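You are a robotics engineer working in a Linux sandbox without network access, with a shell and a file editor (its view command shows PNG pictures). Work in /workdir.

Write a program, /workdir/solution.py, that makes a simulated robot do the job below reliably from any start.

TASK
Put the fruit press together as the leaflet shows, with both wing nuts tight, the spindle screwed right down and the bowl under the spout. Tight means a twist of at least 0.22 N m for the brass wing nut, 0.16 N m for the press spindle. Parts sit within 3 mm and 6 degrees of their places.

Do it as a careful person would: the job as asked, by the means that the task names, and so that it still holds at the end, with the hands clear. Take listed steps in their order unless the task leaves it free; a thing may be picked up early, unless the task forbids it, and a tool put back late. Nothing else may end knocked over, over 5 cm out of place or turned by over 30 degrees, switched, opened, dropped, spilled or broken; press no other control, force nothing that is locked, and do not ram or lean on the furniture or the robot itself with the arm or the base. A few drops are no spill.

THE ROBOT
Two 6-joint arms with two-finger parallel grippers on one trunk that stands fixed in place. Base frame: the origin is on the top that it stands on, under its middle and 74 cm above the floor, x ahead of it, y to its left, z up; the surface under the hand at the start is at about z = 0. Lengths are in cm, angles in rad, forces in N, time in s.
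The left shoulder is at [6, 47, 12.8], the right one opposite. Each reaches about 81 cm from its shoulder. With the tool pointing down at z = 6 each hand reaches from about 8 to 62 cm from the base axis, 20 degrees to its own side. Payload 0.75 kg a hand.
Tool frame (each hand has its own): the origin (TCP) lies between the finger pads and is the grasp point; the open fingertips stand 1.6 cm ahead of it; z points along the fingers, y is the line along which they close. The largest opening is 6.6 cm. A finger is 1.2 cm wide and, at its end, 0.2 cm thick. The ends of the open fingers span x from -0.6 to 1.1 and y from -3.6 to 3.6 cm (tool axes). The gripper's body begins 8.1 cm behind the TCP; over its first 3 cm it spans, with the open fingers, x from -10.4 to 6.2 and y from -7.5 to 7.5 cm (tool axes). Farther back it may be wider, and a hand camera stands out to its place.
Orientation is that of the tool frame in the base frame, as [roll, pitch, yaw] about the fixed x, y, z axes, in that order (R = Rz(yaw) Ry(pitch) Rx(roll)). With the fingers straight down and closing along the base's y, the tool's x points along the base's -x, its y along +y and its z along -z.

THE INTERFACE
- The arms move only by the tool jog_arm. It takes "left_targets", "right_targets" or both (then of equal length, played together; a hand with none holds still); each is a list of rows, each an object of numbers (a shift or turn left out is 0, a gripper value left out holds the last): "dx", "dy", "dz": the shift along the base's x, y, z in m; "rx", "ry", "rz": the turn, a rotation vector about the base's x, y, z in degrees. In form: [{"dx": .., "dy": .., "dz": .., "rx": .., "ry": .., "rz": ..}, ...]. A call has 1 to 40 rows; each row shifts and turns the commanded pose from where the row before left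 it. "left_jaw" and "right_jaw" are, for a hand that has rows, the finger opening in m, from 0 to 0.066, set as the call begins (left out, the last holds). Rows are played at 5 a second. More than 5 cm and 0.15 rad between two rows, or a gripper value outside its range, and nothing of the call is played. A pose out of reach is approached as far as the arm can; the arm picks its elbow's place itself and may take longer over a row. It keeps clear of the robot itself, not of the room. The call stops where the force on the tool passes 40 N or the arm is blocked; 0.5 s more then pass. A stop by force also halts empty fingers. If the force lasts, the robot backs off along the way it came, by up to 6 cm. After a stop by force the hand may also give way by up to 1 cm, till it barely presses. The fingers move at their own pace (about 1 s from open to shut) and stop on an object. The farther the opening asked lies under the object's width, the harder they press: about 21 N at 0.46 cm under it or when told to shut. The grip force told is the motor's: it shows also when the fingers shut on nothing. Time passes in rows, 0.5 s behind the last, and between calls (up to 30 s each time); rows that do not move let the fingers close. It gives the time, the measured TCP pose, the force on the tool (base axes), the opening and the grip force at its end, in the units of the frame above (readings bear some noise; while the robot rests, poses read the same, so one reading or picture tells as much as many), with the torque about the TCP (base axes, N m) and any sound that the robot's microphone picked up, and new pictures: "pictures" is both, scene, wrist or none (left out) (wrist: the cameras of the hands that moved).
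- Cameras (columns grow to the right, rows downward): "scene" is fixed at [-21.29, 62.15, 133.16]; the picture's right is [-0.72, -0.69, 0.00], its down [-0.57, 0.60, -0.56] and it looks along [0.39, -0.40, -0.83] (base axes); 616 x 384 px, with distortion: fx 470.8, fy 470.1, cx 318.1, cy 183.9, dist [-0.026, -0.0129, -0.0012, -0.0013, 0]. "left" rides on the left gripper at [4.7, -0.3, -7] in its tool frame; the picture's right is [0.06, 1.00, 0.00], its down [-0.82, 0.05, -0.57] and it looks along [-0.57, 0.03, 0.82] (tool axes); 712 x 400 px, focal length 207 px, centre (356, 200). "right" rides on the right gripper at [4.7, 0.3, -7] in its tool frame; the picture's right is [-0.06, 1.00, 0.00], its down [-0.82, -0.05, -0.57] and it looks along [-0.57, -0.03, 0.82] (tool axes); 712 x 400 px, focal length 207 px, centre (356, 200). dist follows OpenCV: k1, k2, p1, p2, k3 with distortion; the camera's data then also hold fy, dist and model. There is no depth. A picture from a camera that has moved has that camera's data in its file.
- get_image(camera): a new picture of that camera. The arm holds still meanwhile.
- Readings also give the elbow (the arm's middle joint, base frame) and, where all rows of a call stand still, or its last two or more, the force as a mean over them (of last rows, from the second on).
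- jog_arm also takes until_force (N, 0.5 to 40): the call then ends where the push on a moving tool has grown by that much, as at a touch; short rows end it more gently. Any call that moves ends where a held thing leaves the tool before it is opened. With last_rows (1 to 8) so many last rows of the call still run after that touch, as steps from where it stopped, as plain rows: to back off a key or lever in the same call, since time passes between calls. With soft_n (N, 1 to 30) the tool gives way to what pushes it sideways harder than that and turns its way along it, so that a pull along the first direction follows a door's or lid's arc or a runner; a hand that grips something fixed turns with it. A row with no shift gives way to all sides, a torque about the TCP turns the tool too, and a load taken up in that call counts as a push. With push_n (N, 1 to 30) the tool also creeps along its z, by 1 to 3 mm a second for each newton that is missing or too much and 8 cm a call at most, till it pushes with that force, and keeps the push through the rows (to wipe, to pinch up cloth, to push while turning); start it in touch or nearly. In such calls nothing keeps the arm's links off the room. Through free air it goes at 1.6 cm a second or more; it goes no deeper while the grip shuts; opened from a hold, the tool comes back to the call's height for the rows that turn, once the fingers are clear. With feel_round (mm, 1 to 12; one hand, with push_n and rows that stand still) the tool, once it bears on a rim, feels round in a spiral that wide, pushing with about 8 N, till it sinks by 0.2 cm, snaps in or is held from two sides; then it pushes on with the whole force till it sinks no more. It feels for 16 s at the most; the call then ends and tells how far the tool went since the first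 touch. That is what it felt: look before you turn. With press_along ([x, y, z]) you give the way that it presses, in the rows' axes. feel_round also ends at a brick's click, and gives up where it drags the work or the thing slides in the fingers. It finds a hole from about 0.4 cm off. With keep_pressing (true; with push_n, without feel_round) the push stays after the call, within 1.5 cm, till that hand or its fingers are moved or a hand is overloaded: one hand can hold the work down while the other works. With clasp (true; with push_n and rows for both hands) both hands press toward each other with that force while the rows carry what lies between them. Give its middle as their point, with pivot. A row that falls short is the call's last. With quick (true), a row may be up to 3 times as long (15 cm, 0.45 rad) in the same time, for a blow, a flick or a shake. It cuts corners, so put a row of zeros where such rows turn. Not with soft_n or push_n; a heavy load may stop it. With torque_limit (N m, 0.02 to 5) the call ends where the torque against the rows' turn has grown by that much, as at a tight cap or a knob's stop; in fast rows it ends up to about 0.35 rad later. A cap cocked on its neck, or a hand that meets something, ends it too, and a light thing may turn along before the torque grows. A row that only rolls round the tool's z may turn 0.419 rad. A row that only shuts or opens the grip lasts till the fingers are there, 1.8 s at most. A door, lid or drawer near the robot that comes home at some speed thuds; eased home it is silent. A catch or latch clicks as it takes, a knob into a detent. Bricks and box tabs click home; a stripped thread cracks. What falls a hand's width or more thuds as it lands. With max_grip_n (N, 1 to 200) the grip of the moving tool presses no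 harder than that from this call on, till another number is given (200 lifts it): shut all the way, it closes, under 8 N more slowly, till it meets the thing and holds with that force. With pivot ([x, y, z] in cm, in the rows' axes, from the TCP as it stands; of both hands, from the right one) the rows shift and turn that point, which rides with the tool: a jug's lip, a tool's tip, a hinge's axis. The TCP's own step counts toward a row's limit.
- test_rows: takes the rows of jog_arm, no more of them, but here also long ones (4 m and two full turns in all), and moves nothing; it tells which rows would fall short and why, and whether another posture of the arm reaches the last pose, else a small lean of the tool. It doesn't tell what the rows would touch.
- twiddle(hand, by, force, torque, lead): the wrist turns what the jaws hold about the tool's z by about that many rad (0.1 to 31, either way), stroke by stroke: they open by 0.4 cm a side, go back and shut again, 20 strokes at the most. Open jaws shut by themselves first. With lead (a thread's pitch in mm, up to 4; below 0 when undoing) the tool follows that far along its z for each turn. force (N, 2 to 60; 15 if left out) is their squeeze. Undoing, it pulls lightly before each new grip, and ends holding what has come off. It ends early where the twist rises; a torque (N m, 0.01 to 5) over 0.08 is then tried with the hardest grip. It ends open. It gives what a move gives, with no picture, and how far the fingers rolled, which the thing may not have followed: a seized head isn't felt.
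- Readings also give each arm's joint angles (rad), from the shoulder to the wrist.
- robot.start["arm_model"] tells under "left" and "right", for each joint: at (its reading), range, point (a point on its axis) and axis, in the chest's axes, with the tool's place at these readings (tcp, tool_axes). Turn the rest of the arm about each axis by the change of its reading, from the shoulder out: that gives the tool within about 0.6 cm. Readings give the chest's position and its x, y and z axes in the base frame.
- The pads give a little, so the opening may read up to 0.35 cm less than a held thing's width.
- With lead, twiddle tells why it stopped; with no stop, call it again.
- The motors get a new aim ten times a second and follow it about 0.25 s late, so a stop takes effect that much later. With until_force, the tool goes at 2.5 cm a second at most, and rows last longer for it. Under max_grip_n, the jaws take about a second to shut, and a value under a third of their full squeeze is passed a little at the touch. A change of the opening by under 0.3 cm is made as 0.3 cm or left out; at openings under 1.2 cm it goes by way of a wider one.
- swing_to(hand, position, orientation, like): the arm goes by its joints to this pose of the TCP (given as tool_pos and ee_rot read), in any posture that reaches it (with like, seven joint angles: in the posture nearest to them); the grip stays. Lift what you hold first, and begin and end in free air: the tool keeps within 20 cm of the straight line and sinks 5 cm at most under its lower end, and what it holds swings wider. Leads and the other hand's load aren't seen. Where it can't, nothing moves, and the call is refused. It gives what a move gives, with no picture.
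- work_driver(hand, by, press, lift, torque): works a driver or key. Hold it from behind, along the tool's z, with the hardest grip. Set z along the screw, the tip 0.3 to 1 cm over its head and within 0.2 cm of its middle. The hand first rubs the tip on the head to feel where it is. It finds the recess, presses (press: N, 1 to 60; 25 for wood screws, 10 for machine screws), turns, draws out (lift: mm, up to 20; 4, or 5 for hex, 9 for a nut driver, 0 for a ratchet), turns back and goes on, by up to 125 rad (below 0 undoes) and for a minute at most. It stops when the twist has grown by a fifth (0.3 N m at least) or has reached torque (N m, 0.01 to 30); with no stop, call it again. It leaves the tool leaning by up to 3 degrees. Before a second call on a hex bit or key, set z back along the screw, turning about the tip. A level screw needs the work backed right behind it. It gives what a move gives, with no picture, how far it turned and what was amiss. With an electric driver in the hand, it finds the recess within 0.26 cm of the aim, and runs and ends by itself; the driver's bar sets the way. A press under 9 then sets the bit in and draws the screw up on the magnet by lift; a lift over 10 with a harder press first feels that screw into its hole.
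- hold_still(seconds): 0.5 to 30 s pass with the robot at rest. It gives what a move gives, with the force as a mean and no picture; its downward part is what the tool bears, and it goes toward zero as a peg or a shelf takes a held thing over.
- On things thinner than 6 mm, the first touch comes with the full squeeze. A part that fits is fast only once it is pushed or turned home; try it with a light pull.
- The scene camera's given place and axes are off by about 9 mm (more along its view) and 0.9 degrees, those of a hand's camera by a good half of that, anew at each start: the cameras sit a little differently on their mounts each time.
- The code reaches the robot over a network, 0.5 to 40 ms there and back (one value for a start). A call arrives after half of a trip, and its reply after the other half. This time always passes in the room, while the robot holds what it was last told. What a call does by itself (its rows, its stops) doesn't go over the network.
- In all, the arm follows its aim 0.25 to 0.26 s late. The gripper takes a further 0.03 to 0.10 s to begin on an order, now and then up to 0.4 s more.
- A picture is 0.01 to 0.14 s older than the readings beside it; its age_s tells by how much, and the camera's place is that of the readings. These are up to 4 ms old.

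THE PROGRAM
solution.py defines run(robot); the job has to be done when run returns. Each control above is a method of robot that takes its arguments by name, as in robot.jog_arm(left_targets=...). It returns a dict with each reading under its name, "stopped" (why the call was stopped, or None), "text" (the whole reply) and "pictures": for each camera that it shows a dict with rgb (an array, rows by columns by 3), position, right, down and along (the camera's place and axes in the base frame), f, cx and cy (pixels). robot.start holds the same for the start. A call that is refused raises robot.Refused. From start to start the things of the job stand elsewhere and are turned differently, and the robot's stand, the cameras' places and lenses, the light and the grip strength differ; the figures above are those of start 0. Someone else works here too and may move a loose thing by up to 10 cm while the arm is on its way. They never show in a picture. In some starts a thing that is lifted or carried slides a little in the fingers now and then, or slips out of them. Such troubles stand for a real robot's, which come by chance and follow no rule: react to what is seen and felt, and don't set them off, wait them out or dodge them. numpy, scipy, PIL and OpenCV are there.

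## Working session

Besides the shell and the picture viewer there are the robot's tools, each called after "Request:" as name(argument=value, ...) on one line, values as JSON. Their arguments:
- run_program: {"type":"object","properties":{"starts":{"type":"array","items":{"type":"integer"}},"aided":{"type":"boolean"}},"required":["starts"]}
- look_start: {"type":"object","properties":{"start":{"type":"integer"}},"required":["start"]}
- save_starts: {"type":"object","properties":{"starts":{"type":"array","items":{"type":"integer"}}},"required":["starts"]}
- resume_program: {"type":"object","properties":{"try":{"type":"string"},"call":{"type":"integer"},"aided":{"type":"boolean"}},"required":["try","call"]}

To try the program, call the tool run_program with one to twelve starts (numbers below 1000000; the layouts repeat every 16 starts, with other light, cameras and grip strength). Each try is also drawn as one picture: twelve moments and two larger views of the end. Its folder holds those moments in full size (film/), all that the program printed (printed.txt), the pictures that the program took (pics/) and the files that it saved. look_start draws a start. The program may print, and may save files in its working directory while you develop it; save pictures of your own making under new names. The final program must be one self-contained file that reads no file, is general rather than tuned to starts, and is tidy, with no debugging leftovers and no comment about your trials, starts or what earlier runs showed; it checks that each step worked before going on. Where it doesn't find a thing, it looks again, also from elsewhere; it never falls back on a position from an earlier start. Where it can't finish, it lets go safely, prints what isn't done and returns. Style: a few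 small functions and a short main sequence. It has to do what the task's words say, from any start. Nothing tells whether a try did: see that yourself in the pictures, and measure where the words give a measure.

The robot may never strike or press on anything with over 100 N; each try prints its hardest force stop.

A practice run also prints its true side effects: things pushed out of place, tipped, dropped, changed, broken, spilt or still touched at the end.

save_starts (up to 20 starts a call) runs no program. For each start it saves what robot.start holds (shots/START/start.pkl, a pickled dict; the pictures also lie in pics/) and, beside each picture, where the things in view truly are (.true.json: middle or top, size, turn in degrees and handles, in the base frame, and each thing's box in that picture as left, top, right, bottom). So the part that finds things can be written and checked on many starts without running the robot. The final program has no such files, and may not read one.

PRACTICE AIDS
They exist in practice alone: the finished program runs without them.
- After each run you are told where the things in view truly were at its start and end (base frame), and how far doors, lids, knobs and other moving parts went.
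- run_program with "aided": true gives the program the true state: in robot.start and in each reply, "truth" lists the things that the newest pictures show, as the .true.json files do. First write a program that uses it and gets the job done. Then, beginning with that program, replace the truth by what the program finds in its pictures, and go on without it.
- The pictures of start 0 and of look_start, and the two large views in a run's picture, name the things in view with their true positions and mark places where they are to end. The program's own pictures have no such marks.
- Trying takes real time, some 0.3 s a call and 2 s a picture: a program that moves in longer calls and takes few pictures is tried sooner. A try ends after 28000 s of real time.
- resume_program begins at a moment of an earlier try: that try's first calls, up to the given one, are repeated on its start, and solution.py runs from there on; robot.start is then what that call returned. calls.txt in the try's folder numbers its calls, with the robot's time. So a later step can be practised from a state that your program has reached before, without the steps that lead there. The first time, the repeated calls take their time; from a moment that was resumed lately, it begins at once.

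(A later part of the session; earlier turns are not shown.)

Request:
run_program(starts=[16,17,19,20,22,23,24,41,42,43,46,47], aided=true)

```text
start 16: the program ran to its end; ended at 2545 s after 1217 calls; force stops 1, the hardest at 40 N; side effects: none; picture: runs/041_start16/film.png
truly, at the start (base frame, cm): press stave middle [31.3, 21.2, 4.6], turned -63.0 degrees; press stave middle [33.2, 17.6, 4.6], turned -63.0 degrees; press stave middle [35.0, 14.1, 4.6], turned -63.0 degrees; press stave middle [36.9, 10.5, 4.6], turned -63.0 degrees; press stave middle [37.2, 24.2, 4.6], turned -63.0 degrees; press stave middle [39.0, 20.7, 4.6], turned -63.0 degrees; press stave middle [40.9, 17.1, 4.6], turned -63.0 degrees; press stave middle [42.7, 13.6, 4.6], turned -63.0 degrees; press hoop middle [64.4, 37.8, 0.9], turned 166.0 degrees; drain grid middle [21.8, 38.9, 0.8], turned -126.0 degrees; pressing plate middle [40.3, -36.2, 1.9], turned -7.0 degrees; packing block middle [29.8, -67.9, 1.2], turned -42.0 degrees; cross beam middle [51.3, -39.0, 1.1], turned -88.0 degrees; cider bowl middle [24.7, -40.1, 1.7], turned -91.0 degrees; brass wing nut middle [24.0, -54.7, 1.1], turned -91.0 degrees; brass wing nut middle [32.0, -55.8, 1.1], turned 142.0 degrees
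truly, at the end (base frame, cm): press stave middle [34.7, -7.4, 10.4], turned -23.0 degrees; press stave middle [47.2, -12.6, 10.4], turned 157.0 degrees; press stave middle [38.4, -16.3, 10.4], turned 67.0 degrees; press stave middle [47.2, -7.4, 10.4], turned 22.0 degrees; press stave middle [38.4, -3.7, 10.4], turned -67.0 degrees; press stave middle [34.8, -12.6, 10.4], turned -158.0 degrees; press stave middle [43.6, -16.3, 10.4], turned 112.0 degrees; press stave middle [43.6, -3.8, 10.4], turned -112.0 degrees; press hoop middle [40.9, -10.0, 13.9], turned 67.0 degrees; pressing plate middle [41.1, -10.0, 9.9], turned -3.0 degrees; packing block middle [41.1, -10.0, 13.0], turned 0.0 degrees; cross beam middle [41.0, -10.0, 17.6], turned -90.0 degrees; cider bowl middle [28.2, -10.0, 3.1], turned -17.0 degrees; brass wing nut middle [41.0, -21.8, 18.9], turned 151.0 degrees; brass wing nut middle [41.0, 1.8, 19.0], turned -135.0 degrees; press spindle middle [41.0, -10.0, 17.9], turned 59.0 degrees
done

start 17: the program ran to its end; ended at 2087 s after 1028 calls; force stops 0; side effects: none; picture: runs/041_start17/film.png
truly, at the start (base frame, cm): press stave middle [42.4, 32.4, 4.6], turned -105.0 degrees; press stave middle [41.3, 28.5, 4.6], turned -105.0 degrees; press stave middle [40.3, 24.7, 4.6], turned -105.0 degrees; press stave middle [39.3, 20.8, 4.6], turned -105.0 degrees; press stave middle [48.7, 30.7, 4.6], turned -105.0 degrees; press stave middle [47.7, 26.9, 4.6], turned -105.0 degrees; press stave middle [46.7, 23.0, 4.6], turned -105.0 degrees; press stave middle [45.7, 19.1, 4.6], turned -105.0 degrees; press hoop middle [47.1, 50.9, 0.9], turned -51.0 degrees; drain grid middle [18.1, 26.7, 0.8], turned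 -98.0 degrees; pressing plate middle [32.1, -23.4, 1.9], turned -95.0 degrees; packing block middle [18.3, -36.0, 1.2], turned 93.0 degrees; cross beam middle [46.8, -31.1, 1.1], turned -88.0 degrees; cider bowl middle [12.2, -13.3, 1.7], turned 104.0 degrees; brass wing nut middle [24.4, -41.3, 1.1], turned 131.0 degrees; brass wing nut middle [30.7, -56.7, 1.1], turned 124.0 degrees
truly, at the end (base frame, cm): press stave middle [33.4, 6.2, 10.4], turned -67.0 degrees; press stave middle [33.4, -6.3, 10.4], turned 68.0 degrees; press stave middle [29.8, -2.6, 10.4], turned -157.0 degrees; press stave middle [29.7, 2.6, 10.4], turned 158.0 degrees; press stave middle [42.3, -2.6, 10.4], turned -23.0 degrees; press stave middle [42.3, 2.6, 10.4], turned -157.0 degrees; press stave middle [38.6, -6.3, 10.4], turned -68.0 degrees; press hoop middle [36.0, 0.1, 13.9], turned -23.0 degrees; drain grid middle [36.0, 0.0, 7.2], turned -90.0 degrees; pressing plate middle [36.0, 0.0, 9.9], turned -66.0 degrees; packing block middle [36.0, 0.1, 13.0], turned -90.0 degrees; cross beam middle [36.0, -0.1, 17.6], turned 90.0 degrees; cider bowl middle [23.4, 0.1, 3.1], turned -140.0 degrees; brass wing nut middle [36.0, -11.8, 18.9], turned 115.0 degrees; press spindle middle [36.0, -0.1, 17.9], turned 73.0 degrees; screw holder middle [36.5, -46.5, 1.5], turned -90.0 degrees
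done

start 19: the program ran to its end; ended at 411 s after 186 calls; force stops 0; side effects: none; picture: runs/041_start19/film.png
truly, at the start (base frame, cm): press stave middle [42.9, 42.6, 4.6], turned -99.0 degrees; press stave middle [42.3, 38.6, 4.6], turned -99.0 degrees; press stave middle [41.7, 34.7, 4.6], turned -99.0 degrees; press stave middle [41.0, 30.7, 4.6], turned -99.0 degrees; press stave middle [49.5, 41.5, 4.6], turned -99.0 degrees; press stave middle [48.8, 37.5, 4.6], turned -99.0 degrees; press stave middle [48.2, 33.6, 4.6], turned -99.0 degrees; press stave middle [47.5, 29.7, 4.6], turned -99.0 degrees; press hoop middle [58.6, 59.9, 0.9], turned 134.0 degrees; drain grid middle [22.7, 41.4, 0.8], turned 126.0 degrees; pressing plate middle [39.8, -13.4, 1.9], turned 19.0 degrees; packing block middle [21.5, -20.4, 1.2], turned 4.0 degrees; cross beam middle [51.7, -25.7, 1.1], turned -90.0 degrees; cider bowl middle [23.4, -11.4, 1.7], turned -138.0 degrees; brass wing nut middle [31.6, -32.4, 1.1], turned -25.0 degrees; brass wing nut middle [18.7, -34.2, 1.1], turned 20.0 degrees
truly, at the end (base frame, cm): press stave middle [42.9, 42.6, 4.6], turned -99.0 degrees; press stave middle [42.3, 38.6, 4.6], turned -99.0 degrees; press stave middle [41.7, 34.7, 4.6], turned -99.0 degrees; press stave middle [41.0, 30.7, 4.6], turned -99.0 degrees; press stave middle [49.5, 41.5, 4.6], turned -99.0 degrees; press stave middle [48.8, 37.5, 4.6], turned -99.0 degrees; press stave middle [48.2, 33.6, 4.6], turned -99.0 degrees; press stave middle [47.5, 29.7, 4.6], turned -99.0 degrees; press hoop middle [58.6, 59.9, 0.9], turned 134.0 degrees; drain grid middle [40.9, 10.1, 7.2], turned -90.0 degrees; pressing plate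 middle [37.0, -22.0, 1.9], turned 22.0 degrees; packing block middle [21.5, -20.4, 1.2], turned 4.0 degrees; cross beam middle [51.7, -25.7, 1.1], turned -90.0 degrees; cider bowl middle [23.4, -11.4, 1.7], turned -138.0 degrees; brass wing nut middle [31.6, -32.4, 1.1], turned -25.0 degrees; brass wing nut middle [18.7, -34.2, 1.1], turned 20.0 degrees
FAIL 187 plate Mishap('the plate could not be put in its place')

start 20: the program ran to its end; ended at 129 s after 38 calls; force stops 0; side effects: none; picture: runs/041_start20/film.png
truly, at the start (base frame, cm): press stave middle [45.9, 31.1, 4.6], turned -83.0 degrees; press stave middle [46.4, 27.1, 4.6], turned -83.0 degrees; press stave middle [46.9, 23.2, 4.6], turned -83.0 degrees; press stave middle [47.3, 19.2, 4.6], turned -83.0 degrees; press stave middle [52.5, 31.9, 4.6], turned -83.0 degrees; press stave middle [52.9, 27.9, 4.6], turned -83.0 degrees; press stave middle [53.4, 23.9, 4.6], turned -83.0 degrees; press stave middle [53.9, 20.0, 4.6], turned -83.0 degrees; press hoop middle [51.1, 47.8, 0.9], turned -171.0 degrees; drain grid middle [30.2, 25.6, 0.8], turned -137.0 degrees; pressing plate middle [35.8, -27.1, 1.9], turned 166.0 degrees; packing block middle [16.7, -13.3, 1.2], turned 50.0 degrees; cross beam middle [50.8, -33.4, 1.1], turned -94.0 degrees; cider bowl middle [19.8, -29.4, 1.7], turned 9.0 degrees; brass wing nut middle [29.6, -39.6, 1.1], turned -76.0 degrees; brass wing nut middle [34.2, -41.4, 1.1], turned 91.0 degrees
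truly, at the end (base frame, cm): press stave middle [45.9, 31.1, 4.6], turned -83.0 degrees; press stave middle [46.4, 27.1, 4.6], turned -83.0 degrees; press stave middle [46.9, 23.2, 4.6], turned -83.0 degrees; press stave middle [47.3, 19.2, 4.6], turned -83.0 degrees; press stave middle [52.5, 31.9, 4.6], turned -83.0 degrees; press stave middle [52.9, 27.9, 4.6], turned -83.0 degrees; press stave middle [53.4, 23.9, 4.6], turned -83.0 degrees; press stave middle [53.9, 20.0, 4.6], turned -83.0 degrees; press hoop middle [51.1, 47.8, 0.9], turned -171.0 degrees; drain grid middle [30.2, 25.6, 0.8], turned -137.0 degrees; pressing plate middle [35.8, -27.1, 1.9], turned 166.0 degrees; packing block middle [16.7, -13.3, 1.2], turned 50.0 degrees; cross beam middle [50.8, -33.4, 1.1], turned -94.0 degrees; cider bowl middle [19.8, -29.4, 1.7], turned 9.0 degrees; brass wing nut middle [29.6, -39.6, 1.1], turned -76.0 degrees; brass wing nut middle [34.2, -41.4, 1.1], turned 91.0 degrees
FAIL 39 survey Mishap('not found: spindle')

start 22: the program ran to its end; ended at 2318 s after 1125 calls; force stops 0; side effects: none; picture: runs/041_start22/film.png
truly, at the start (base frame, cm): press stave middle [42.3, 43.7, 4.6], turned -95.0 degrees; press stave middle [41.9, 39.7, 4.6], turned -95.0 degrees; press stave middle [41.5, 35.7, 4.6], turned -95.0 degrees; press stave middle [41.2, 31.7, 4.6], turned -95.0 degrees; press stave middle [48.8, 43.1, 4.6], turned -95.0 degrees; press stave middle [48.5, 39.1, 4.6], turned -95.0 degrees; press stave middle [48.1, 35.1, 4.6], turned -95.0 degrees; press stave middle [47.8, 31.2, 4.6], turned -95.0 degrees; press hoop middle [32.9, 60.2, 0.9], turned -87.0 degrees; drain grid middle [23.8, 42.9,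 0.8], turned -28.0 degrees; pressing plate middle [40.9, -13.0, 1.9], turned -176.0 degrees; packing block middle [25.3, -23.6, 1.2], turned 125.0 degrees; cross beam middle [51.0, -22.0, 1.1], turned -90.0 degrees; cider bowl middle [22.8, -6.1, 1.7], turned 46.0 degrees; brass wing nut middle [28.3, -16.0, 1.1], turned 19.0 degrees; brass wing nut middle [25.3, -34.4, 1.1], turned 40.0 degrees
truly, at the end (base frame, cm): press stave middle [43.6, 3.8, 10.4], turned -67.0 degrees; press stave middle [38.3, 16.3, 10.4], turned -67.0 degrees; press stave middle [34.7, 7.3, 10.4], turned -158.0 degrees; press stave middle [47.3, 7.4, 10.4], turned 158.0 degrees; press stave middle [38.4, 3.7, 10.4], turned -112.0 degrees; press stave middle [43.6, 16.2, 10.4], turned -112.0 degrees; press stave middle [34.7, 12.6, 10.4], turned 158.0 degrees; press hoop middle [41.0, 9.9, 13.9], turned -67.0 degrees; drain grid middle [41.0, 10.1, 7.2], turned -90.0 degrees; pressing plate middle [40.9, 10.1, 9.9], turned -151.0 degrees; packing block middle [41.1, 10.0, 13.0], turned 180.0 degrees; cross beam middle [41.0, 10.0, 17.6], turned -90.0 degrees; cider bowl middle [28.2, 10.1, 3.1], turned 174.0 degrees; brass wing nut middle [41.0, 21.8, 18.9], turned -27.0 degrees; press spindle middle [41.0, 10.0, 17.9], turned -120.0 degrees; screw holder middle [40.1, -38.4, 1.5], turned -127.0 degrees
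done

start 23: the program ran to its end; ended at 2321 s after 1144 calls; force stops 0; side effects: none; picture: runs/041_start23/film.png
truly, at the start (base frame, cm): press stave middle [40.6, 46.7, 4.6], turned -96.0 degrees; press stave middle [40.2, 42.7, 4.6], turned -96.0 degrees; press stave middle [39.8, 38.8, 4.6], turned -96.0 degrees; press stave middle [39.3, 34.8, 4.6], turned -96.0 degrees; press stave middle [47.2, 46.0, 4.6], turned -96.0 degrees; press stave middle [46.8, 42.0, 4.6], turned -96.0 degrees; press stave middle [46.3, 38.1, 4.6], turned -96.0 degrees; press stave middle [45.9, 34.1, 4.6], turned -96.0 degrees; press hoop middle [14.2, 26.0, 0.9], turned 179.0 degrees; drain grid middle [21.5, 54.9, 0.8], turned -42.0 degrees; pressing plate middle [42.3, -16.1, 1.9], turned -95.0 degrees; packing block middle [24.6, -50.1, 1.2], turned -135.0 degrees; cross beam middle [51.8, -23.1, 1.1], turned -90.0 degrees; cider bowl middle [30.0, -16.8, 1.7], turned -110.0 degrees; brass wing nut middle [42.0, -26.7, 1.1], turned 76.0 degrees; brass wing nut middle [27.9, -37.8, 1.1], turned 128.0 degrees
truly, at the end (base frame, cm): press stave middle [38.4, 3.8, 10.4], turned -112.0 degrees; press stave middle [47.2, 12.6, 10.4], turned -157.0 degrees; press stave middle [34.8, 7.4, 10.4], turned -157.0 degrees; press stave middle [38.4, 16.3, 10.4], turned -67.0 degrees; press stave middle [43.7, 3.7, 10.4], turned 113.0 degrees; press stave middle [34.7, 12.7, 10.4], turned 158.0 degrees; press stave middle [43.6, 16.3, 10.4], turned -112.0 degrees; press stave middle [47.3, 7.4, 10.4], turned 158.0 degrees; press hoop middle [41.0, 10.0, 13.9], turned -158.0 degrees; drain grid middle [41.1, 10.1, 7.2], turned 90.0 degrees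; pressing plate middle [41.0, 10.0, 9.9], turned -64.0 degrees; packing block middle [41.0, 10.0, 13.0], turned -180.0 degrees; cross beam middle [41.0, 10.0, 17.6], turned -90.0 degrees; cider bowl middle [28.4, 10.1, 3.1], turned -113.0 degrees; brass wing nut middle [41.0, 21.8, 18.9], turned 24.0 degrees; brass wing nut middle [41.0, -1.8, 19.0], turned -148.0 degrees
done

start 24: the program ran to its end; ended at 2556 s after 1233 calls; force stops 0; side effects: none; picture: runs/041_start24/film.png
truly, at the start (base frame, cm): press stave middle [37.8, 20.8, 4.6], turned -87.0 degrees; press stave middle [38.0, 16.9, 4.6], turned -87.0 degrees; press stave middle [38.2, 12.9, 4.6], turned -87.0 degrees; press stave middle [38.4, 8.9, 4.6], turned -87.0 degrees; press stave middle [44.4, 21.2, 4.6], turned -87.0 degrees; press stave middle [44.6, 17.2, 4.6], turned -87.0 degrees; press stave middle [44.8, 13.2, 4.6], turned -87.0 degrees; press stave middle [45.0, 9.2, 4.6], turned -87.0 degrees; press hoop middle [55.1, 36.4, 0.9], turned -22.0 degrees; drain grid middle [19.3, 26.4, 0.8], turned -139.0 degrees; pressing plate middle [16.7, -27.7, 1.9], turned 45.0 degrees; packing block middle [32.2, -69.8, 1.2], turned 92.0 degrees; cross beam middle [50.7, -39.5, 1.1], turned -85.0 degrees; cider bowl middle [28.6, -44.0, 1.7], turned 179.0 degrees; brass wing nut middle [34.7, -53.7, 1.1], turned -133.0 degrees; brass wing nut middle [51.9, -67.4, 1.1], turned 87.0 degrees
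truly, at the end (base frame, cm): press stave middle [47.3, -12.6, 10.4], turned 158.0 degrees; press stave middle [38.4, -16.3, 10.4], turned 68.0 degrees; press stave middle [38.4, -3.8, 10.4], turned -68.0 degrees; press stave middle [47.3, -7.4, 10.4], turned 23.0 degrees; press stave middle [34.7, -12.6, 10.4], turned -158.0 degrees; press stave middle [34.7, -7.5, 10.4], turned -22.0 degrees; press stave middle [43.6, -16.2, 10.4], turned 112.0 degrees; press stave middle [43.6, -3.7, 10.4], turned -112.0 degrees; press hoop middle [41.0, -10.0, 13.9], turned -22.0 degrees; drain grid middle [41.0, -10.0, 7.2], turned -90.0 degrees; pressing plate middle [41.0, -9.8, 9.9], turned 45.0 degrees; packing block middle [41.0, -10.0, 13.0], turned 90.0 degrees; cross beam middle [41.0, -10.0, 17.6], turned 90.0 degrees; cider bowl middle [28.3, -9.9, 3.1], turned -165.0 degrees; brass wing nut middle [41.0, 1.8, 19.0], turned -130.0 degrees; brass wing nut middle [41.0, -21.8, 18.9], turned 7.0 degrees
done

start 41: the program ran to its end; ended at 2362 s after 1137 calls; force stops 0; side effects: none; picture: runs/041_start41/film.png
truly, at the start (base frame, cm): press stave middle [37.8, 31.2, 4.6], turned -88.0 degrees; press stave middle [37.9, 27.2, 4.6], turned -88.0 degrees; press stave middle [38.0, 23.2, 4.6], turned -88.0 degrees; press stave middle [38.1, 19.2, 4.6], turned -88.0 degrees; press stave middle [44.4, 31.4, 4.6], turned -88.0 degrees; press stave middle [44.5, 27.4, 4.6], turned -88.0 degrees; press stave middle [44.6, 23.4, 4.6], turned -88.0 degrees; press stave middle [44.7, 19.4, 4.6], turned -88.0 degrees; press hoop middle [56.1, 48.7, 0.9], turned 38.0 degrees; drain grid middle [18.7, 35.1, 0.8], turned -127.0 degrees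; pressing plate middle [39.5, -24.7, 1.9], turned -68.0 degrees; packing block middle [19.6, -33.2, 1.2], turned -90.0 degrees; cross beam middle [51.7, -31.7, 1.1], turned -94.0 degrees; cider bowl middle [22.3, -19.9, 1.7], turned -90.0 degrees; brass wing nut middle [43.4, -36.3, 1.1], turned 100.0 degrees; brass wing nut middle [35.3, -56.0, 1.1], turned -49.0 degrees
truly, at the end (base frame, cm): press stave middle [34.8, -2.5, 10.4], turned -158.0 degrees; press stave middle [34.7, 2.6, 10.4], turned 158.0 degrees; press stave middle [38.3, 6.3, 10.4], turned -67.0 degrees; press stave middle [38.4, -6.3, 10.4], turned -112.0 degrees; press stave middle [43.6, 6.3, 10.4], turned -113.0 degrees; press hoop middle [41.1, 0.1, 13.9], turned 23.0 degrees; drain grid middle [41.0, 0.1, 7.2], turned 90.0 degrees; pressing plate middle [41.0, 0.1, 9.9], turned -65.0 degrees; packing block middle [41.1, 0.2, 13.0], turned 180.0 degrees; cross beam middle [40.9, 0.0, 17.6], turned -90.0 degrees; cider bowl middle [28.3, 0.0, 3.1], turned -20.0 degrees; brass wing nut middle [41.0, 11.8, 18.9], turned -176.0 degrees; press spindle middle [40.9, 0.0, 17.9], turned 95.0 degrees; screw holder middle [41.5, -46.5, 1.5], turned -90.0 degrees; stave holder middle [41.3, 25.1, 1.1], turned -88.0 degrees
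done

start 42: the program ran to its end; ended at 2238 s after 1073 calls; force stops 0; side effects: none; picture: runs/041_start42/film.png
truly, at the start (base frame, cm): press stave middle [33.7, 25.9, 4.6], turned -57.0 degrees; press stave middle [35.8, 22.6, 4.6], turned -57.0 degrees; press stave middle [38.0, 19.2, 4.6], turned -57.0 degrees; press stave middle [40.1, 15.8, 4.6], turned -57.0 degrees; press stave middle [39.2, 29.5, 4.6], turned -57.0 degrees; press stave middle [41.4, 26.1, 4.6], turned -57.0 degrees; press stave middle [43.5, 22.8, 4.6], turned -57.0 degrees; press stave middle [45.7, 19.4, 4.6], turned -57.0 degrees; press hoop middle [7.5, 20.1, 0.9], turned -9.0 degrees; drain grid middle [31.6, 50.0, 0.8], turned 37.0 degrees; pressing plate middle [29.1, -29.5, 1.9], turned -107.0 degrees; packing block middle [28.2, -62.2, 1.2], turned -178.0 degrees; cross beam middle [46.8, -35.7, 1.1], turned -92.0 degrees; cider bowl middle [8.0, -29.0, 1.7], turned 0.0 degrees; brass wing nut middle [19.4, -33.7, 1.1], turned 90.0 degrees; brass wing nut middle [15.7, -61.1, 1.1], turned -124.0 degrees
truly, at the end (base frame, cm): press stave middle [38.6, -11.3, 10.4], turned -68.0 degrees; press stave middle [29.9, -2.5, 10.4], turned 157.0 degrees; press stave middle [42.3, -7.6, 10.4], turned -23.0 degrees; press stave middle [33.3, -11.3, 10.4], turned -112.0 degrees; press stave middle [38.6, 1.3, 10.4], turned -112.0 degrees; press stave middle [29.7, -7.7, 10.4], turned -158.0 degrees; press stave middle [33.3, 1.3, 10.4], turned -68.0 degrees; press stave middle [42.2, -2.4, 10.4], turned -158.0 degrees; press hoop middle [36.0, -5.1, 13.9], turned -23.0 degrees; drain grid middle [36.0, -4.9, 7.2], turned -90.0 degrees;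 pressing plate middle [36.0, -5.0, 9.9], turned -108.0 degrees; packing block middle [35.9, -5.1, 13.0], turned 180.0 degrees; cross beam middle [36.0, -5.0, 17.6], turned -90.0 degrees; cider bowl middle [23.3, -5.0, 3.1], turned 62.0 degrees; brass wing nut middle [36.0, -16.8, 19.0], turned 117.0 degrees; brass wing nut middle [36.0, 6.8, 18.9], turned -130.0 degrees
done

start 43: the program ran to its end; ended at 2198 s after 1075 calls; force stops 1, the hardest at 40 N; side effects: none; picture: runs/041_start43/film.png
truly, at the start (base frame, cm): press stave middle [33.3, 35.3, 4.6], turned -87.0 degrees; press stave middle [33.5, 31.3, 4.6], turned -87.0 degrees; press stave middle [33.7, 27.3, 4.6], turned -87.0 degrees; press stave middle [33.9, 23.3, 4.6], turned -87.0 degrees; press stave middle [39.8, 35.6, 4.6], turned -87.0 degrees; press stave middle [40.0, 31.6, 4.6], turned -87.0 degrees; press stave middle [40.2, 27.6, 4.6], turned -87.0 degrees; press stave middle [40.4, 23.6, 4.6], turned -87.0 degrees; press hoop middle [42.8, 53.8, 0.9], turned -172.0 degrees; drain grid middle [8.7, 21.8, 0.8], turned -171.0 degrees; pressing plate middle [33.0, -16.1, 1.9], turned -144.0 degrees; packing block middle [39.7, -32.3, 1.2], turned -95.0 degrees; cross beam middle [46.0, -25.8, 1.1], turned -89.0 degrees; cider bowl middle [13.9, -20.7, 1.7], turned -84.0 degrees; brass wing nut middle [21.6, -28.1, 1.1], turned -15.0 degrees; brass wing nut middle [17.5, -37.5, 1.1], turned -131.0 degrees
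truly, at the end (base frame, cm): press stave middle [33.4, 11.3, 10.4], turned -67.0 degrees; press stave middle [42.3, 7.6, 10.4], turned -158.0 degrees; press stave middle [29.8, 2.4, 10.4], turned -158.0 degrees; press stave middle [42.3, 2.4, 10.4], turned 158.0 degrees; press stave middle [29.8, 7.6, 10.4], turned 157.0 degrees; press stave middle [38.6, 11.3, 10.4], turned -112.0 degrees; press stave middle [33.4, -1.3, 10.4], turned -112.0 degrees; press stave middle [38.5, -1.3, 10.4], turned -68.0 degrees; press hoop middle [36.0, 4.9, 13.9], turned -157.0 degrees; drain grid middle [36.2, 5.2, 7.2], turned -90.0 degrees; pressing plate middle [36.0, 5.1, 9.9], turned -98.0 degrees; packing block middle [36.0, 5.0, 13.0], turned 0.0 degrees; cross beam middle [36.0, 4.9, 17.6], turned -90.0 degrees; cider bowl middle [23.2, 5.1, 3.1], turned 143.0 degrees; brass wing nut middle [36.0, -6.8, 19.0], turned 12.0 degrees; brass wing nut middle [36.0, 16.8, 18.9], turned -175.0 degrees
done

start 46: the program ran to its end; ended at 199 s after 67 calls; force stops 1, the hardest at 48 N; side effects: press grid is still touched; picture: runs/041_start46/film.png
truly, at the start (base frame, cm): press stave middle [52.3, 44.5, 4.6], turned -115.0 degrees; press stave middle [50.6, 40.9, 4.6], turned -115.0 degrees; press stave middle [48.9, 37.3, 4.6], turned -115.0 degrees; press stave middle [47.3, 33.6, 4.6], turned -115.0 degrees; press stave middle [58.3, 41.7, 4.6], turned -115.0 degrees; press stave middle [56.6, 38.1, 4.6], turned -115.0 degrees; press stave middle [54.9, 34.5, 4.6], turned -115.0 degrees; press stave middle [53.2, 30.9, 4.6], turned -115.0 degrees; press hoop middle [52.7, 61.2, 0.9], turned 63.0 degrees; drain grid middle [16.3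, 28.8, 0.8], turned 175.0 degrees; pressing plate middle [61.1, 15.0, 1.9], turned -32.0 degrees; packing block middle [14.5, -33.5, 1.2], turned 30.0 degrees; cross beam middle [48.4, -26.4, 1.1], turned -93.0 degrees; cider bowl middle [14.9, -12.4, 1.7], turned -90.0 degrees; brass wing nut middle [25.6, -19.4, 1.1], turned -1.0 degrees; brass wing nut middle [39.2, -52.3, 1.1], turned -155.0 degrees
truly, at the end (base frame, cm): press stave middle [52.3, 44.5, 4.6], turned -115.0 degrees; press stave middle [50.6, 40.9, 4.6], turned -115.0 degrees; press stave middle [48.9, 37.3, 4.6], turned -115.0 degrees; press stave middle [47.3, 33.6, 4.6], turned -115.0 degrees; press stave middle [58.3, 41.7, 4.6], turned -115.0 degrees; press stave middle [56.6, 38.1, 4.6], turned -115.0 degrees; press stave middle [54.9, 34.5, 4.6], turned -115.0 degrees; press stave middle [53.2, 30.9, 4.6], turned -115.0 degrees; press hoop middle [52.7, 61.2, 0.9], turned 63.0 degrees; drain grid middle [24.3, 48.3, 26.5], turned -1.0 degrees; pressing plate middle [61.1, 15.0, 1.9], turned -32.0 degrees; packing block middle [14.5, -33.5, 1.2], turned 30.0 degrees; cross beam middle [48.4, -26.4, 1.1], turned -93.0 degrees; cider bowl middle [14.9, -12.4, 1.7], turned -90.0 degrees; brass wing nut middle [25.6, -19.4, 1.1], turned -1.0 degrees; brass wing nut middle [39.2, -52.3, 1.1], turned -155.0 degrees
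FAIL 68 grid Mishap('the grid is lost')

start 47: the program ran to its end; ended at 1736 s after 917 calls; force stops 0; side effects: none; picture: runs/041_start47/film.png
truly, at the start (base frame, cm): press stave middle [53.7, 35.1, 4.6], turned -129.0 degrees; press stave middle [51.2, 31.9, 4.6], turned -129.0 degrees; press stave middle [48.7, 28.8, 4.6], turned -129.0 degrees; press stave middle [46.2, 25.7, 4.6], turned -129.0 degrees; press stave middle [58.9, 30.9, 4.6], turned -129.0 degrees; press stave middle [56.4, 27.8, 4.6], turned -129.0 degrees; press stave middle [53.9, 24.7, 4.6], turned -129.0 degrees; press stave middle [51.4, 21.6, 4.6], turned -129.0 degrees; press hoop middle [50.6, 51.8, 0.9], turned 139.0 degrees; drain grid middle [24.0, 38.5, 0.8], turned 90.0 degrees; pressing plate middle [39.2, -20.5, 1.9], turned -96.0 degrees; packing block middle [28.1, -51.6, 1.2], turned 47.0 degrees; cross beam middle [45.0, -44.8, 1.1], turned -98.0 degrees; cider bowl middle [25.5, -16.1, 1.7], turned -129.0 degrees; brass wing nut middle [3.3, -25.0, 1.1], turned 4.0 degrees; brass wing nut middle [19.8, -38.2, 1.1], turned 122.0 degrees
truly, at the end (base frame, cm): press stave middle [38.6, 11.3, 10.4], turned -112.0 degrees; press stave middle [29.7, 2.4, 10.4], turned -158.0 degrees; press stave middle [33.4, 11.3, 10.4], turned -67.0 degrees; press stave middle [29.7, 7.6, 10.4], turned 158.0 degrees; press stave middle [42.3, 2.3, 10.4], turned 158.0 degrees; press stave middle [38.6, -1.3, 10.4], turned 112.0 degrees; press stave middle [33.4, -1.4, 10.4], turned -112.0 degrees; press hoop middle [36.0, 4.9, 13.9], turned 158.0 degrees; drain grid middle [36.0, 5.0, 7.2], turned -90.0 degrees; pressing plate middle [36.0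, 5.0, 9.9], turned -98.0 degrees; packing block middle [36.0, 4.9, 13.0], turned -91.0 degrees; cross beam middle [36.1, 5.1, 17.6], turned -90.0 degrees; cider bowl middle [25.5, -16.1, 1.7], turned -129.0 degrees; press spindle middle [34.9, -33.9, 1.1], turned 105.0 degrees; screw holder middle [34.3, -38.5, 1.5], turned -83.0 degrees
FAIL 918 nut Mishap('the nut is lost')
```

```bash
cd /workdir/dev; N=14 python rep.py 041 | cut -c1-200
```

```text
041_start16 grl16 R8 plR8 blR8 stl8 R16w R32 l0 R0 L32(4) l8 R8 l8 R8(2) l8 R8 l8 R8 hol8 R8 beR8 nuR24(3) s20 R24 s13 spR26 s12 boR24(2)
   505 hoop MISHAP stopped in row 24 (left hand): the held thing left the tool T [20.3 13.7 0.9] y162 t0 f0.0
   514 hoop RELOCATE hoop [19.2 14.19 0.85] t0 T [20.3 13.7 0.9] y162 t0 f0.0
   535 hoop CENTRE [-0.08 0.02] -19.53 right [-5.96 2.47 14.47]
   633 nut MISHAP fork stuck [-11.6 1.4 11.9 -19.9 26.5 147.9] [ -8.6 12.4 -14.5]
   707 nut !! '' stopped in row 31 (left hand): the force on the tool passed its limit at 40 N (the readings are from after the stop) []
   709 nut MISHAP fork stuck [-13.9 1.6 11.9 -23.9 31.1 171.9] [ -2.7 3. -13.5]
   775 nut MISHAP fork stuck [ -6.3 5.2 21.7 -20.5 27.7 148. ] [ 4.7 -6.3 2.7]
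041_start17 grL8(2) plR8(2) blR24 stL32w L16(2) l0 R0(2) L0 L8 L8 L24 L24(2) L8 hoL8 beR8(2) nuR8 s13 R40(2) s13 spR11 s12 boL24(2)
   333 stave MISHAP no free way T [41.6 28.6 7.4] y-104 t0 f3.4
   427 hoop CENTRE [0.02 0.14] -19.33 left [ 2.47 5.96 14.47]
   870 spindle MISHAP fork stuck [ -3.2 8.7 19.5 -24.4 37.8 146. ] [ 0. -0.2 -1.4]
   923 spindle MISHAP fork stuck [ -5. 6.2 18.4 -20.7 33.3 147. ] [ 4.8 -6.1 1.9]
   941 spindle MISHAP fork stuck [ -4.3 7.1 21.8 -21. 32.9 146.7] [-1. 0.3 -1.9]
041_start19 grL16 L16(2) plR40 R40 R40 R40 R40 R40 R40 R40 R40 R40 R40 R40 R40 R40
   30 grid MISHAP stopped in row 7 (left hand): the held thing left the tool T [22.7 40.9 0.8] y126 t0 f0.0
   36 grid RELOCATE grid [22.18 41.62 0.78] t0 T [22.7 40.9 0.8] y126 t0 f0.0
   72 plate MISHAP the plate is not where it was T [ 37. -22. 1.9] y22 t0 f0.0
   82 plate RELOCATE plate [ 36.92 -21.56 1.9 ] t0 T [ 37. -22. 1.9] y22 t0 f0.0
   86 plate MISHAP the plate is not where it was T [ 37. -22. 1.9] y22 t0 f0.0
   90 plate RELOCATE plate [ 37.01 -21.59 1.9 ] t0 T [ 37. -22. 1.9] y22 t0 f0.0
   94 plate MISHAP the plate is not where it was T [ 37. -22. 1.9] y22 t0 f0.0
   98 plate RELOCATE plate [ 37.04 -21.65 1.9 ] t0 T [ 37. -22. 1.9] y22 t0 f0.0
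   102 plate MISHAP the plate is not where it was T [ 37. -22. 1.9] y22 t0 f0.0
   106 plate RELOCATE plate [ 37.02 -21.66 1.9 ] t0 T [ 37. -22. 1.9] y22 t0 f0.0
   110 plate MISHAP the plate is not where it was T [ 37. -22. 1.9] y22 t0 f0.0
   114 plate RELOCATE plate [ 37. -21.64 1.9 ] t0 T [ 37. -22. 1.9] y22 t0 f0.0
   118 plate MISHAP the plate is not where it was T [ 37. -22. 1.9] y22 t0 f0.0
   122 plate RELOCATE plate [ 37.03 -21.67 1.9 ] t0 T [ 37. -22. 1.9] y22 t0 f0.0
041_start20 

041_start22 grl8 L8(3) plR40 L24 blL48 stL16w(3) L32 L0 L8 L8 L8(2) L8 L8 hoL8 ber8 L24(2) nuR24 s15 r0 L0 s14 spR48 s11 boL24
   112 plate MISHAP stopped in row 13 (right hand): the held thing left the tool T [ 33.4 -10.4 1.9] y165 t0 f0.0
   124 plate RELOCATE plate [ 33.84 -10.19 1.99] t0 T [ 33.4 -10.4 1.9] y165 t0 f0.0
   243 stave SLID [0.53 0.56 0.62 0.56] [-0.3 -0.1 8.1 0.2 -3.4 -0.4] hang -4.8 t5
   443 hoop CENTRE [-0.01 -0.05] -19.33 left [-2.47 -5.96 14.47]
   575 nut MISHAP fork stuck [ -5.8 -7.5 21.4 -24.5 -30.4 147.1] [ 0.4 0.6 -1. ]
   654 nut MISHAP fork stuck [ -2.8 -4. 22.1 -25.4 -31.7 146.5] [2.1 2.8 0.8]
   721 nut MISHAP fork stuck [ -4.5 -5.5 17.9 -23.8 -30. 147.8] [ 1.5 2.3 -0.2]
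041_start23 grL8 plR40(3) blr16 r8 L0 stL16w(2) L24(2) L0 L8 L8(2) L8 L8 L8(3) hoL8(2) ber8 L8(2) nuR24 s14 r0 L8 s13 spR47 s11 boR24(2)
   98 block MISHAP the block is not where it was T [ 29.8 -49. 1.2] y-133 t0 f0.0
   117 block RELOCATE block [ 30.57 -48.44 1.21] t0 T [ 29.8 -49. 1.2] y-133 t0 f0.0
   456 hoop CENTRE [0.02 0.14] -19.44 left [ 2.47 5.96 14.47]
   468 hoop CENTRE [0.05 0.07] -19.37 left [ 2.47 5.96 14.47]
   663 nut MISHAP fork stuck [ -4.8 -5.8 18.1 -23.3 -28.8 147.8] [5.8 5.7 3.1]
041_start24 grl8 R8(3) plR8(2) blR8 stl8w R16w R48(2) l8 R0 l8 R8 l8 R8 L32 R24(2) l8 R8 l8 R8 hol8 R8 beR8 nuR24 s15 R8 s13 spR4 s12 boR16
   402 stave MISHAP no free way T [44.1 21.4 7.3] y-87 t1 f3.3
   601 hoop CENTRE [-0.14 -0.01] -18.96 right [-5.96 -2.47 14.47]
   612 hoop CENTRE [-0.14 0.04] -19.94 right [-5.96 2.47 14.47]
   623 hoop CENTRE [ 0.06 -0.36] -19.48 right [ 2.47 -5.96 14.47]
   632 hoop CENTRE [-0.05 -0.07] -19.49 right [-2.47 -5.96 14.47]
041_start41 grL16 L16(2) plR16(2) blR16(3) stL32w L16 l16 R24 L24 L16(2) L32 L8 L8 hoL8 beR16 nuR8 s14 r0 L0 s14 spR29 s18 boR24 L32
   21 grid MISHAP the arm fell short T [18.7 35.1 0.8] y-127 t0 f0.0
   25 grid RELOCATE grid [17.75 35.48 0.78] t0 T [18.7 35.1 0.8] y-127 t0 f0.0
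   410 hoop CENTRE [0.06 0.06] -18.42 left [ 2.47 5.96 14.47]
   1098 bowl MISHAP stopped in row 6 (right hand): the held thing left the tool T [ 22.5 -19.4 1.7] y-96 t0 f0.0
   1108 bowl RELOCATE bowl [ 21.92 -19.18 1.66] t0 T [ 22.5 -19.4 1.7] y-96 t0 f0.0
041_start42 grL16(3) plR8(2) blR8(3) stL16 L24 L8 L40w(2) L24 L16 l16 R8 l16 R8 hoL16 beR8 nuR16(2) s13 r16 L16 s13 spR17 s12 boR24(2)
   461 hoop CENTRE [-0.33 0.15] -19.98 right [-5.96 2.47 14.47]
   475 hoop CENTRE [-0.16 0.03] -19.58 right [-5.96 2.47 14.47]
   486 hoop CENTRE [ 0.03 -0.06] -19.87 right [ 2.47 -5.96 14.47]
041_start43 grL8 plR16(4) blR24(2) stL16w L24 L16 L0 L8(3) L8 L8 L8 hoL8 ber0 L16 nuR8 s16 r8 L0(6) s13 spR12(3) s11 boR24
   288 stave SLID [0.44 0.47 0.63 0.47] [-0.2 -0. 12.4 0. -1.3 -0.4] hang -5.0 t3
   377 hoop CENTRE [ 0.02 -0.05] -18.95 right [ 2.47 -5.96 14.47]
   539 nut MISHAP fork stuck [ 0.8 -8.4 9.7 2.7 4.8 151.7] [-11.1 -15.9 -18.3]
   541 nut !! '' stopped in row 5 (right hand): the force on the tool passed its limit at 40 N (the readings are from after the stop) []
   626 nut MISHAP fork stuck [ 7. -13. 10.6 1.9 4.7 150.7] [ -9.3 -15.4 -16.5]
   670 nut SLID [0.31 0.53 0.53 0.49] [ 0.5 -0.1 -0.1 -0.3 1.2 -8.6] hang -0.9 t0
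041_start46 grL8
   24 grid !! '' stopped in row 6 (left hand): the force on the tool passed its limit at 48 N (the readings are from after the stop) []
   24 grid MISHAP stopped in row 6 (left hand): the force on the tool passed its limit at 48 N (the readings are from after the stop) T [16.3 28.8 0
   67 grid RELOCATE grid LOST T [24.3 48.3 26.5] y-1 t8 f24.9
041_start47 grL8 plR24(2) blR24 stL24w(2) L32(12) L16(2) L8 L0 L8(2) L8(2) L8 hoL8 beR32 nuR8(5) s14 R56(9)
   461 hoop CENTRE [ 0.01 -0.09] -17.25 left [-2.47 -5.96 14.54]
   750 nut SLID [0.48 0.51 0.24 0.26] [ 0.1 -0.1 -0.1 0. 8.1 -1.1] hang -1.1 t8
   775 nut SLID [0.12 0.39 0.14 0.17 0.4 0.29 0.24 0.49 0.31 0.3 0.5 0.36 0.23] [ 5.5 0.5 -2. -0.3 1.5 -16.7] hang -0.8 t1
   820 nut MISHAP not in place
   830 nut REFIT nut 0.27 0.01 [ 1. -1. 1. -12.1 -2.8 4.2] T [36.5 17.1 19.9] y59 t34 f17.7
   869 nut RELOCATE nut LOST T [36.5 17.1 19.9] y59 t34 f17.7
   869 nut MISHAP the nut is lost T [36.5 17.1 19.9] y59 t34 f17.7
   878 nut REFIT nut 0.27 0.03 [ 0.9 -0.8 1.4 -11.2 -2.6 7. ] T [36.5 17.1 19.9] y59 t34 f17.7
   917 nut RELOCATE nut LOST T [36.5 17.1 19.9] y59 t34 f17.7
```

```bash
cd /workdir/runs; sed -n '/^\[6[89]\]/,/^\[9[0]\]/p' 041_start19/notes.txt | cut -c1-170 | head -40; echo; cut -c1-200 041_start46/notes.txt | head -30; ls 041_start19/o | head -30
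```

```text
[69] press 0.64 [-0.4 -0.3  0.9  0.2 -0.1 -0. ]
[69] measure grid 0.59 [-0.11  0.08  6.41] -89.97 0.21 T [-0.1  0.1  7.2] y-90 t0 f6.4
[69] KEPT grid0
[69] PLAN plate 6.08 right 3.14 tilt 40 [0. 0. 8.] up1.0 True
[69] travel left [1.2, 2.3, 3.1] 24
[70] travel right [2.1] 19
[72] spot plate 0.02 [ 4.  -3.7  0.  -0.   0.  -0.8]
[72] MISHAP the plate is not where it was T [ 37.  -22.    1.9] y22 t0 f0.0
[72] travel right [3.1] 15
[73] travel left [3.1] 18
[75] travel left [3.1] 8
[77] travel left [3.1] 15
[78] travel right [2.1] 13
[80] travel right [3.1] 8
[82]   cand plate [ 0. -0.  1.] 0.81 0.48 0.83 [ 36.92 -21.56   1.9 ]
[82]   cand plate [ 0. -0.  1.] 0.26 0.48 0.83 [ 36.92 -21.54   1.9 ]
[82] RELOCATE plate [ 36.92 -21.56   1.9 ] t0 T [ 37.  -22.    1.9] y22 t0 f0.0
[82] PLAN plate 6.22 right 3.14 tilt 40 [0. 0. 8.] up1.0 True
[82] travel right [3.1] 10
[84] spot plate 0.61 [15.4  4.   6.2  0.2 -0.5  1. ]
[86] spot plate 0.19 [ 0.4 -0.8 -1.3  0.1  0.1  0.1]
[86] MISHAP the plate is not where it was T [ 37.  -22.    1.9] y22 t0 f0.0
[86] travel right [3.1] 15
[88] travel right [3.1] 8
[90]   cand plate [0. 0. 1.] 0.72 0.53 0.84 [ 37.01 -21.59   1.9 ]

[18] KEPT surveyed
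[18] PLAN grid 4.75 left 1.4 tilt 8 [0.  0.  6.4] up1.0 True
[18] travel left [3.1] 27
[20] spot grid 0.65 [ 1.5 -0.9  2.6 -0.4 -0.4 -0.1]
[22] spot grid 0.49 [ 0.3 -0.3  3.5 -0.5 -0.8 -0. ]
[24] !! '' stopped in row 6 (left hand): the force on the tool passed its limit at 48 N (the readings are from after the stop); the commanded pose is now the measured one []
[24] MISHAP stopped in row 6 (left hand): the force on the tool passed its limit at 48 N (the readings are from after the stop); the commanded pose is now the measured one T [16.3 28.8  0.8] y175 t0 f
[24] travel left [2.6] 21
[26] travel left [3.1] 8
[28] travel left [3.1] 13
[67] RELOCATE grid LOST T [24.3 48.3 26.5] y-1 t8 f24.9
Traceback (most recent call last):
  File "/workdir/dev/job.py", line 173, in install
    move(bench, thing, place, shunned)
    ~~~~^^^^^^^^^^^^^^^^^^^^^^^^^^^^^^
  File "/workdir/dev/job.py", line 154, in move
    bench.take(arm, thing, grip)
    ~~~~~~~~~~^^^^^^^^^^^^^^^^^^
  File "/workdir/dev/hands.py", line 195, in take
    self.check(arm.slide(T @ at(z=-0.4), 0.6))
    ~~~~~~~~~~^^^^^^^^^^^^^^^^^^^^^^^^^^^^^^^^
  File "/workdir/dev/hands.py", line 170, in check
    raise Mishap(stopped)
arm.Mishap: stopped in row 6 (left hand): the force on the tool passed its limit at 48 N (the readings are from after the stop); the commanded pose is now the measured one

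During handling of the above exception, another exception occurred:

Traceback (most recent call last):
  File "/workdir/dev/exp_full.py", line 20, in run
    flow(b,until)
0020.jpg
0022.jpg
0036_0.jpg
0036_1.jpg
0038.jpg
0040.jpg
0047.jpg
0050.jpg
0053.jpg
0062.jpg
0069.jpg
0072.jpg
0082_0.jpg
0082_1.jpg
0082_2.jpg
0082_3.jpg
0084.jpg
0086.jpg
0090_0.jpg
0090_1.jpg
0092.jpg
0094.jpg
0098_0.jpg
0098_1.jpg
0100.jpg
0102.jpg
0106_0.jpg
0106_1.jpg
0108.jpg
0110.jpg
```

```bash
cd /workdir/runs; python - <<'E'
import cv2,numpy as np
ims=[cv2.imread(f) for f in ('041_start19/o/0084.jpg','041_start19/o/0086.jpg','041_start46/o/0020.jpg','041_start46/o/0022.jpg')]
ims=[cv2.resize(i,(900,506)) for i in ims]
cv2.imwrite('/workdir/v/a.png',np.vstack([np.hstack(ims[:2]),np.hstack(ims[2:])]))
E
```

```text
(no output)
```

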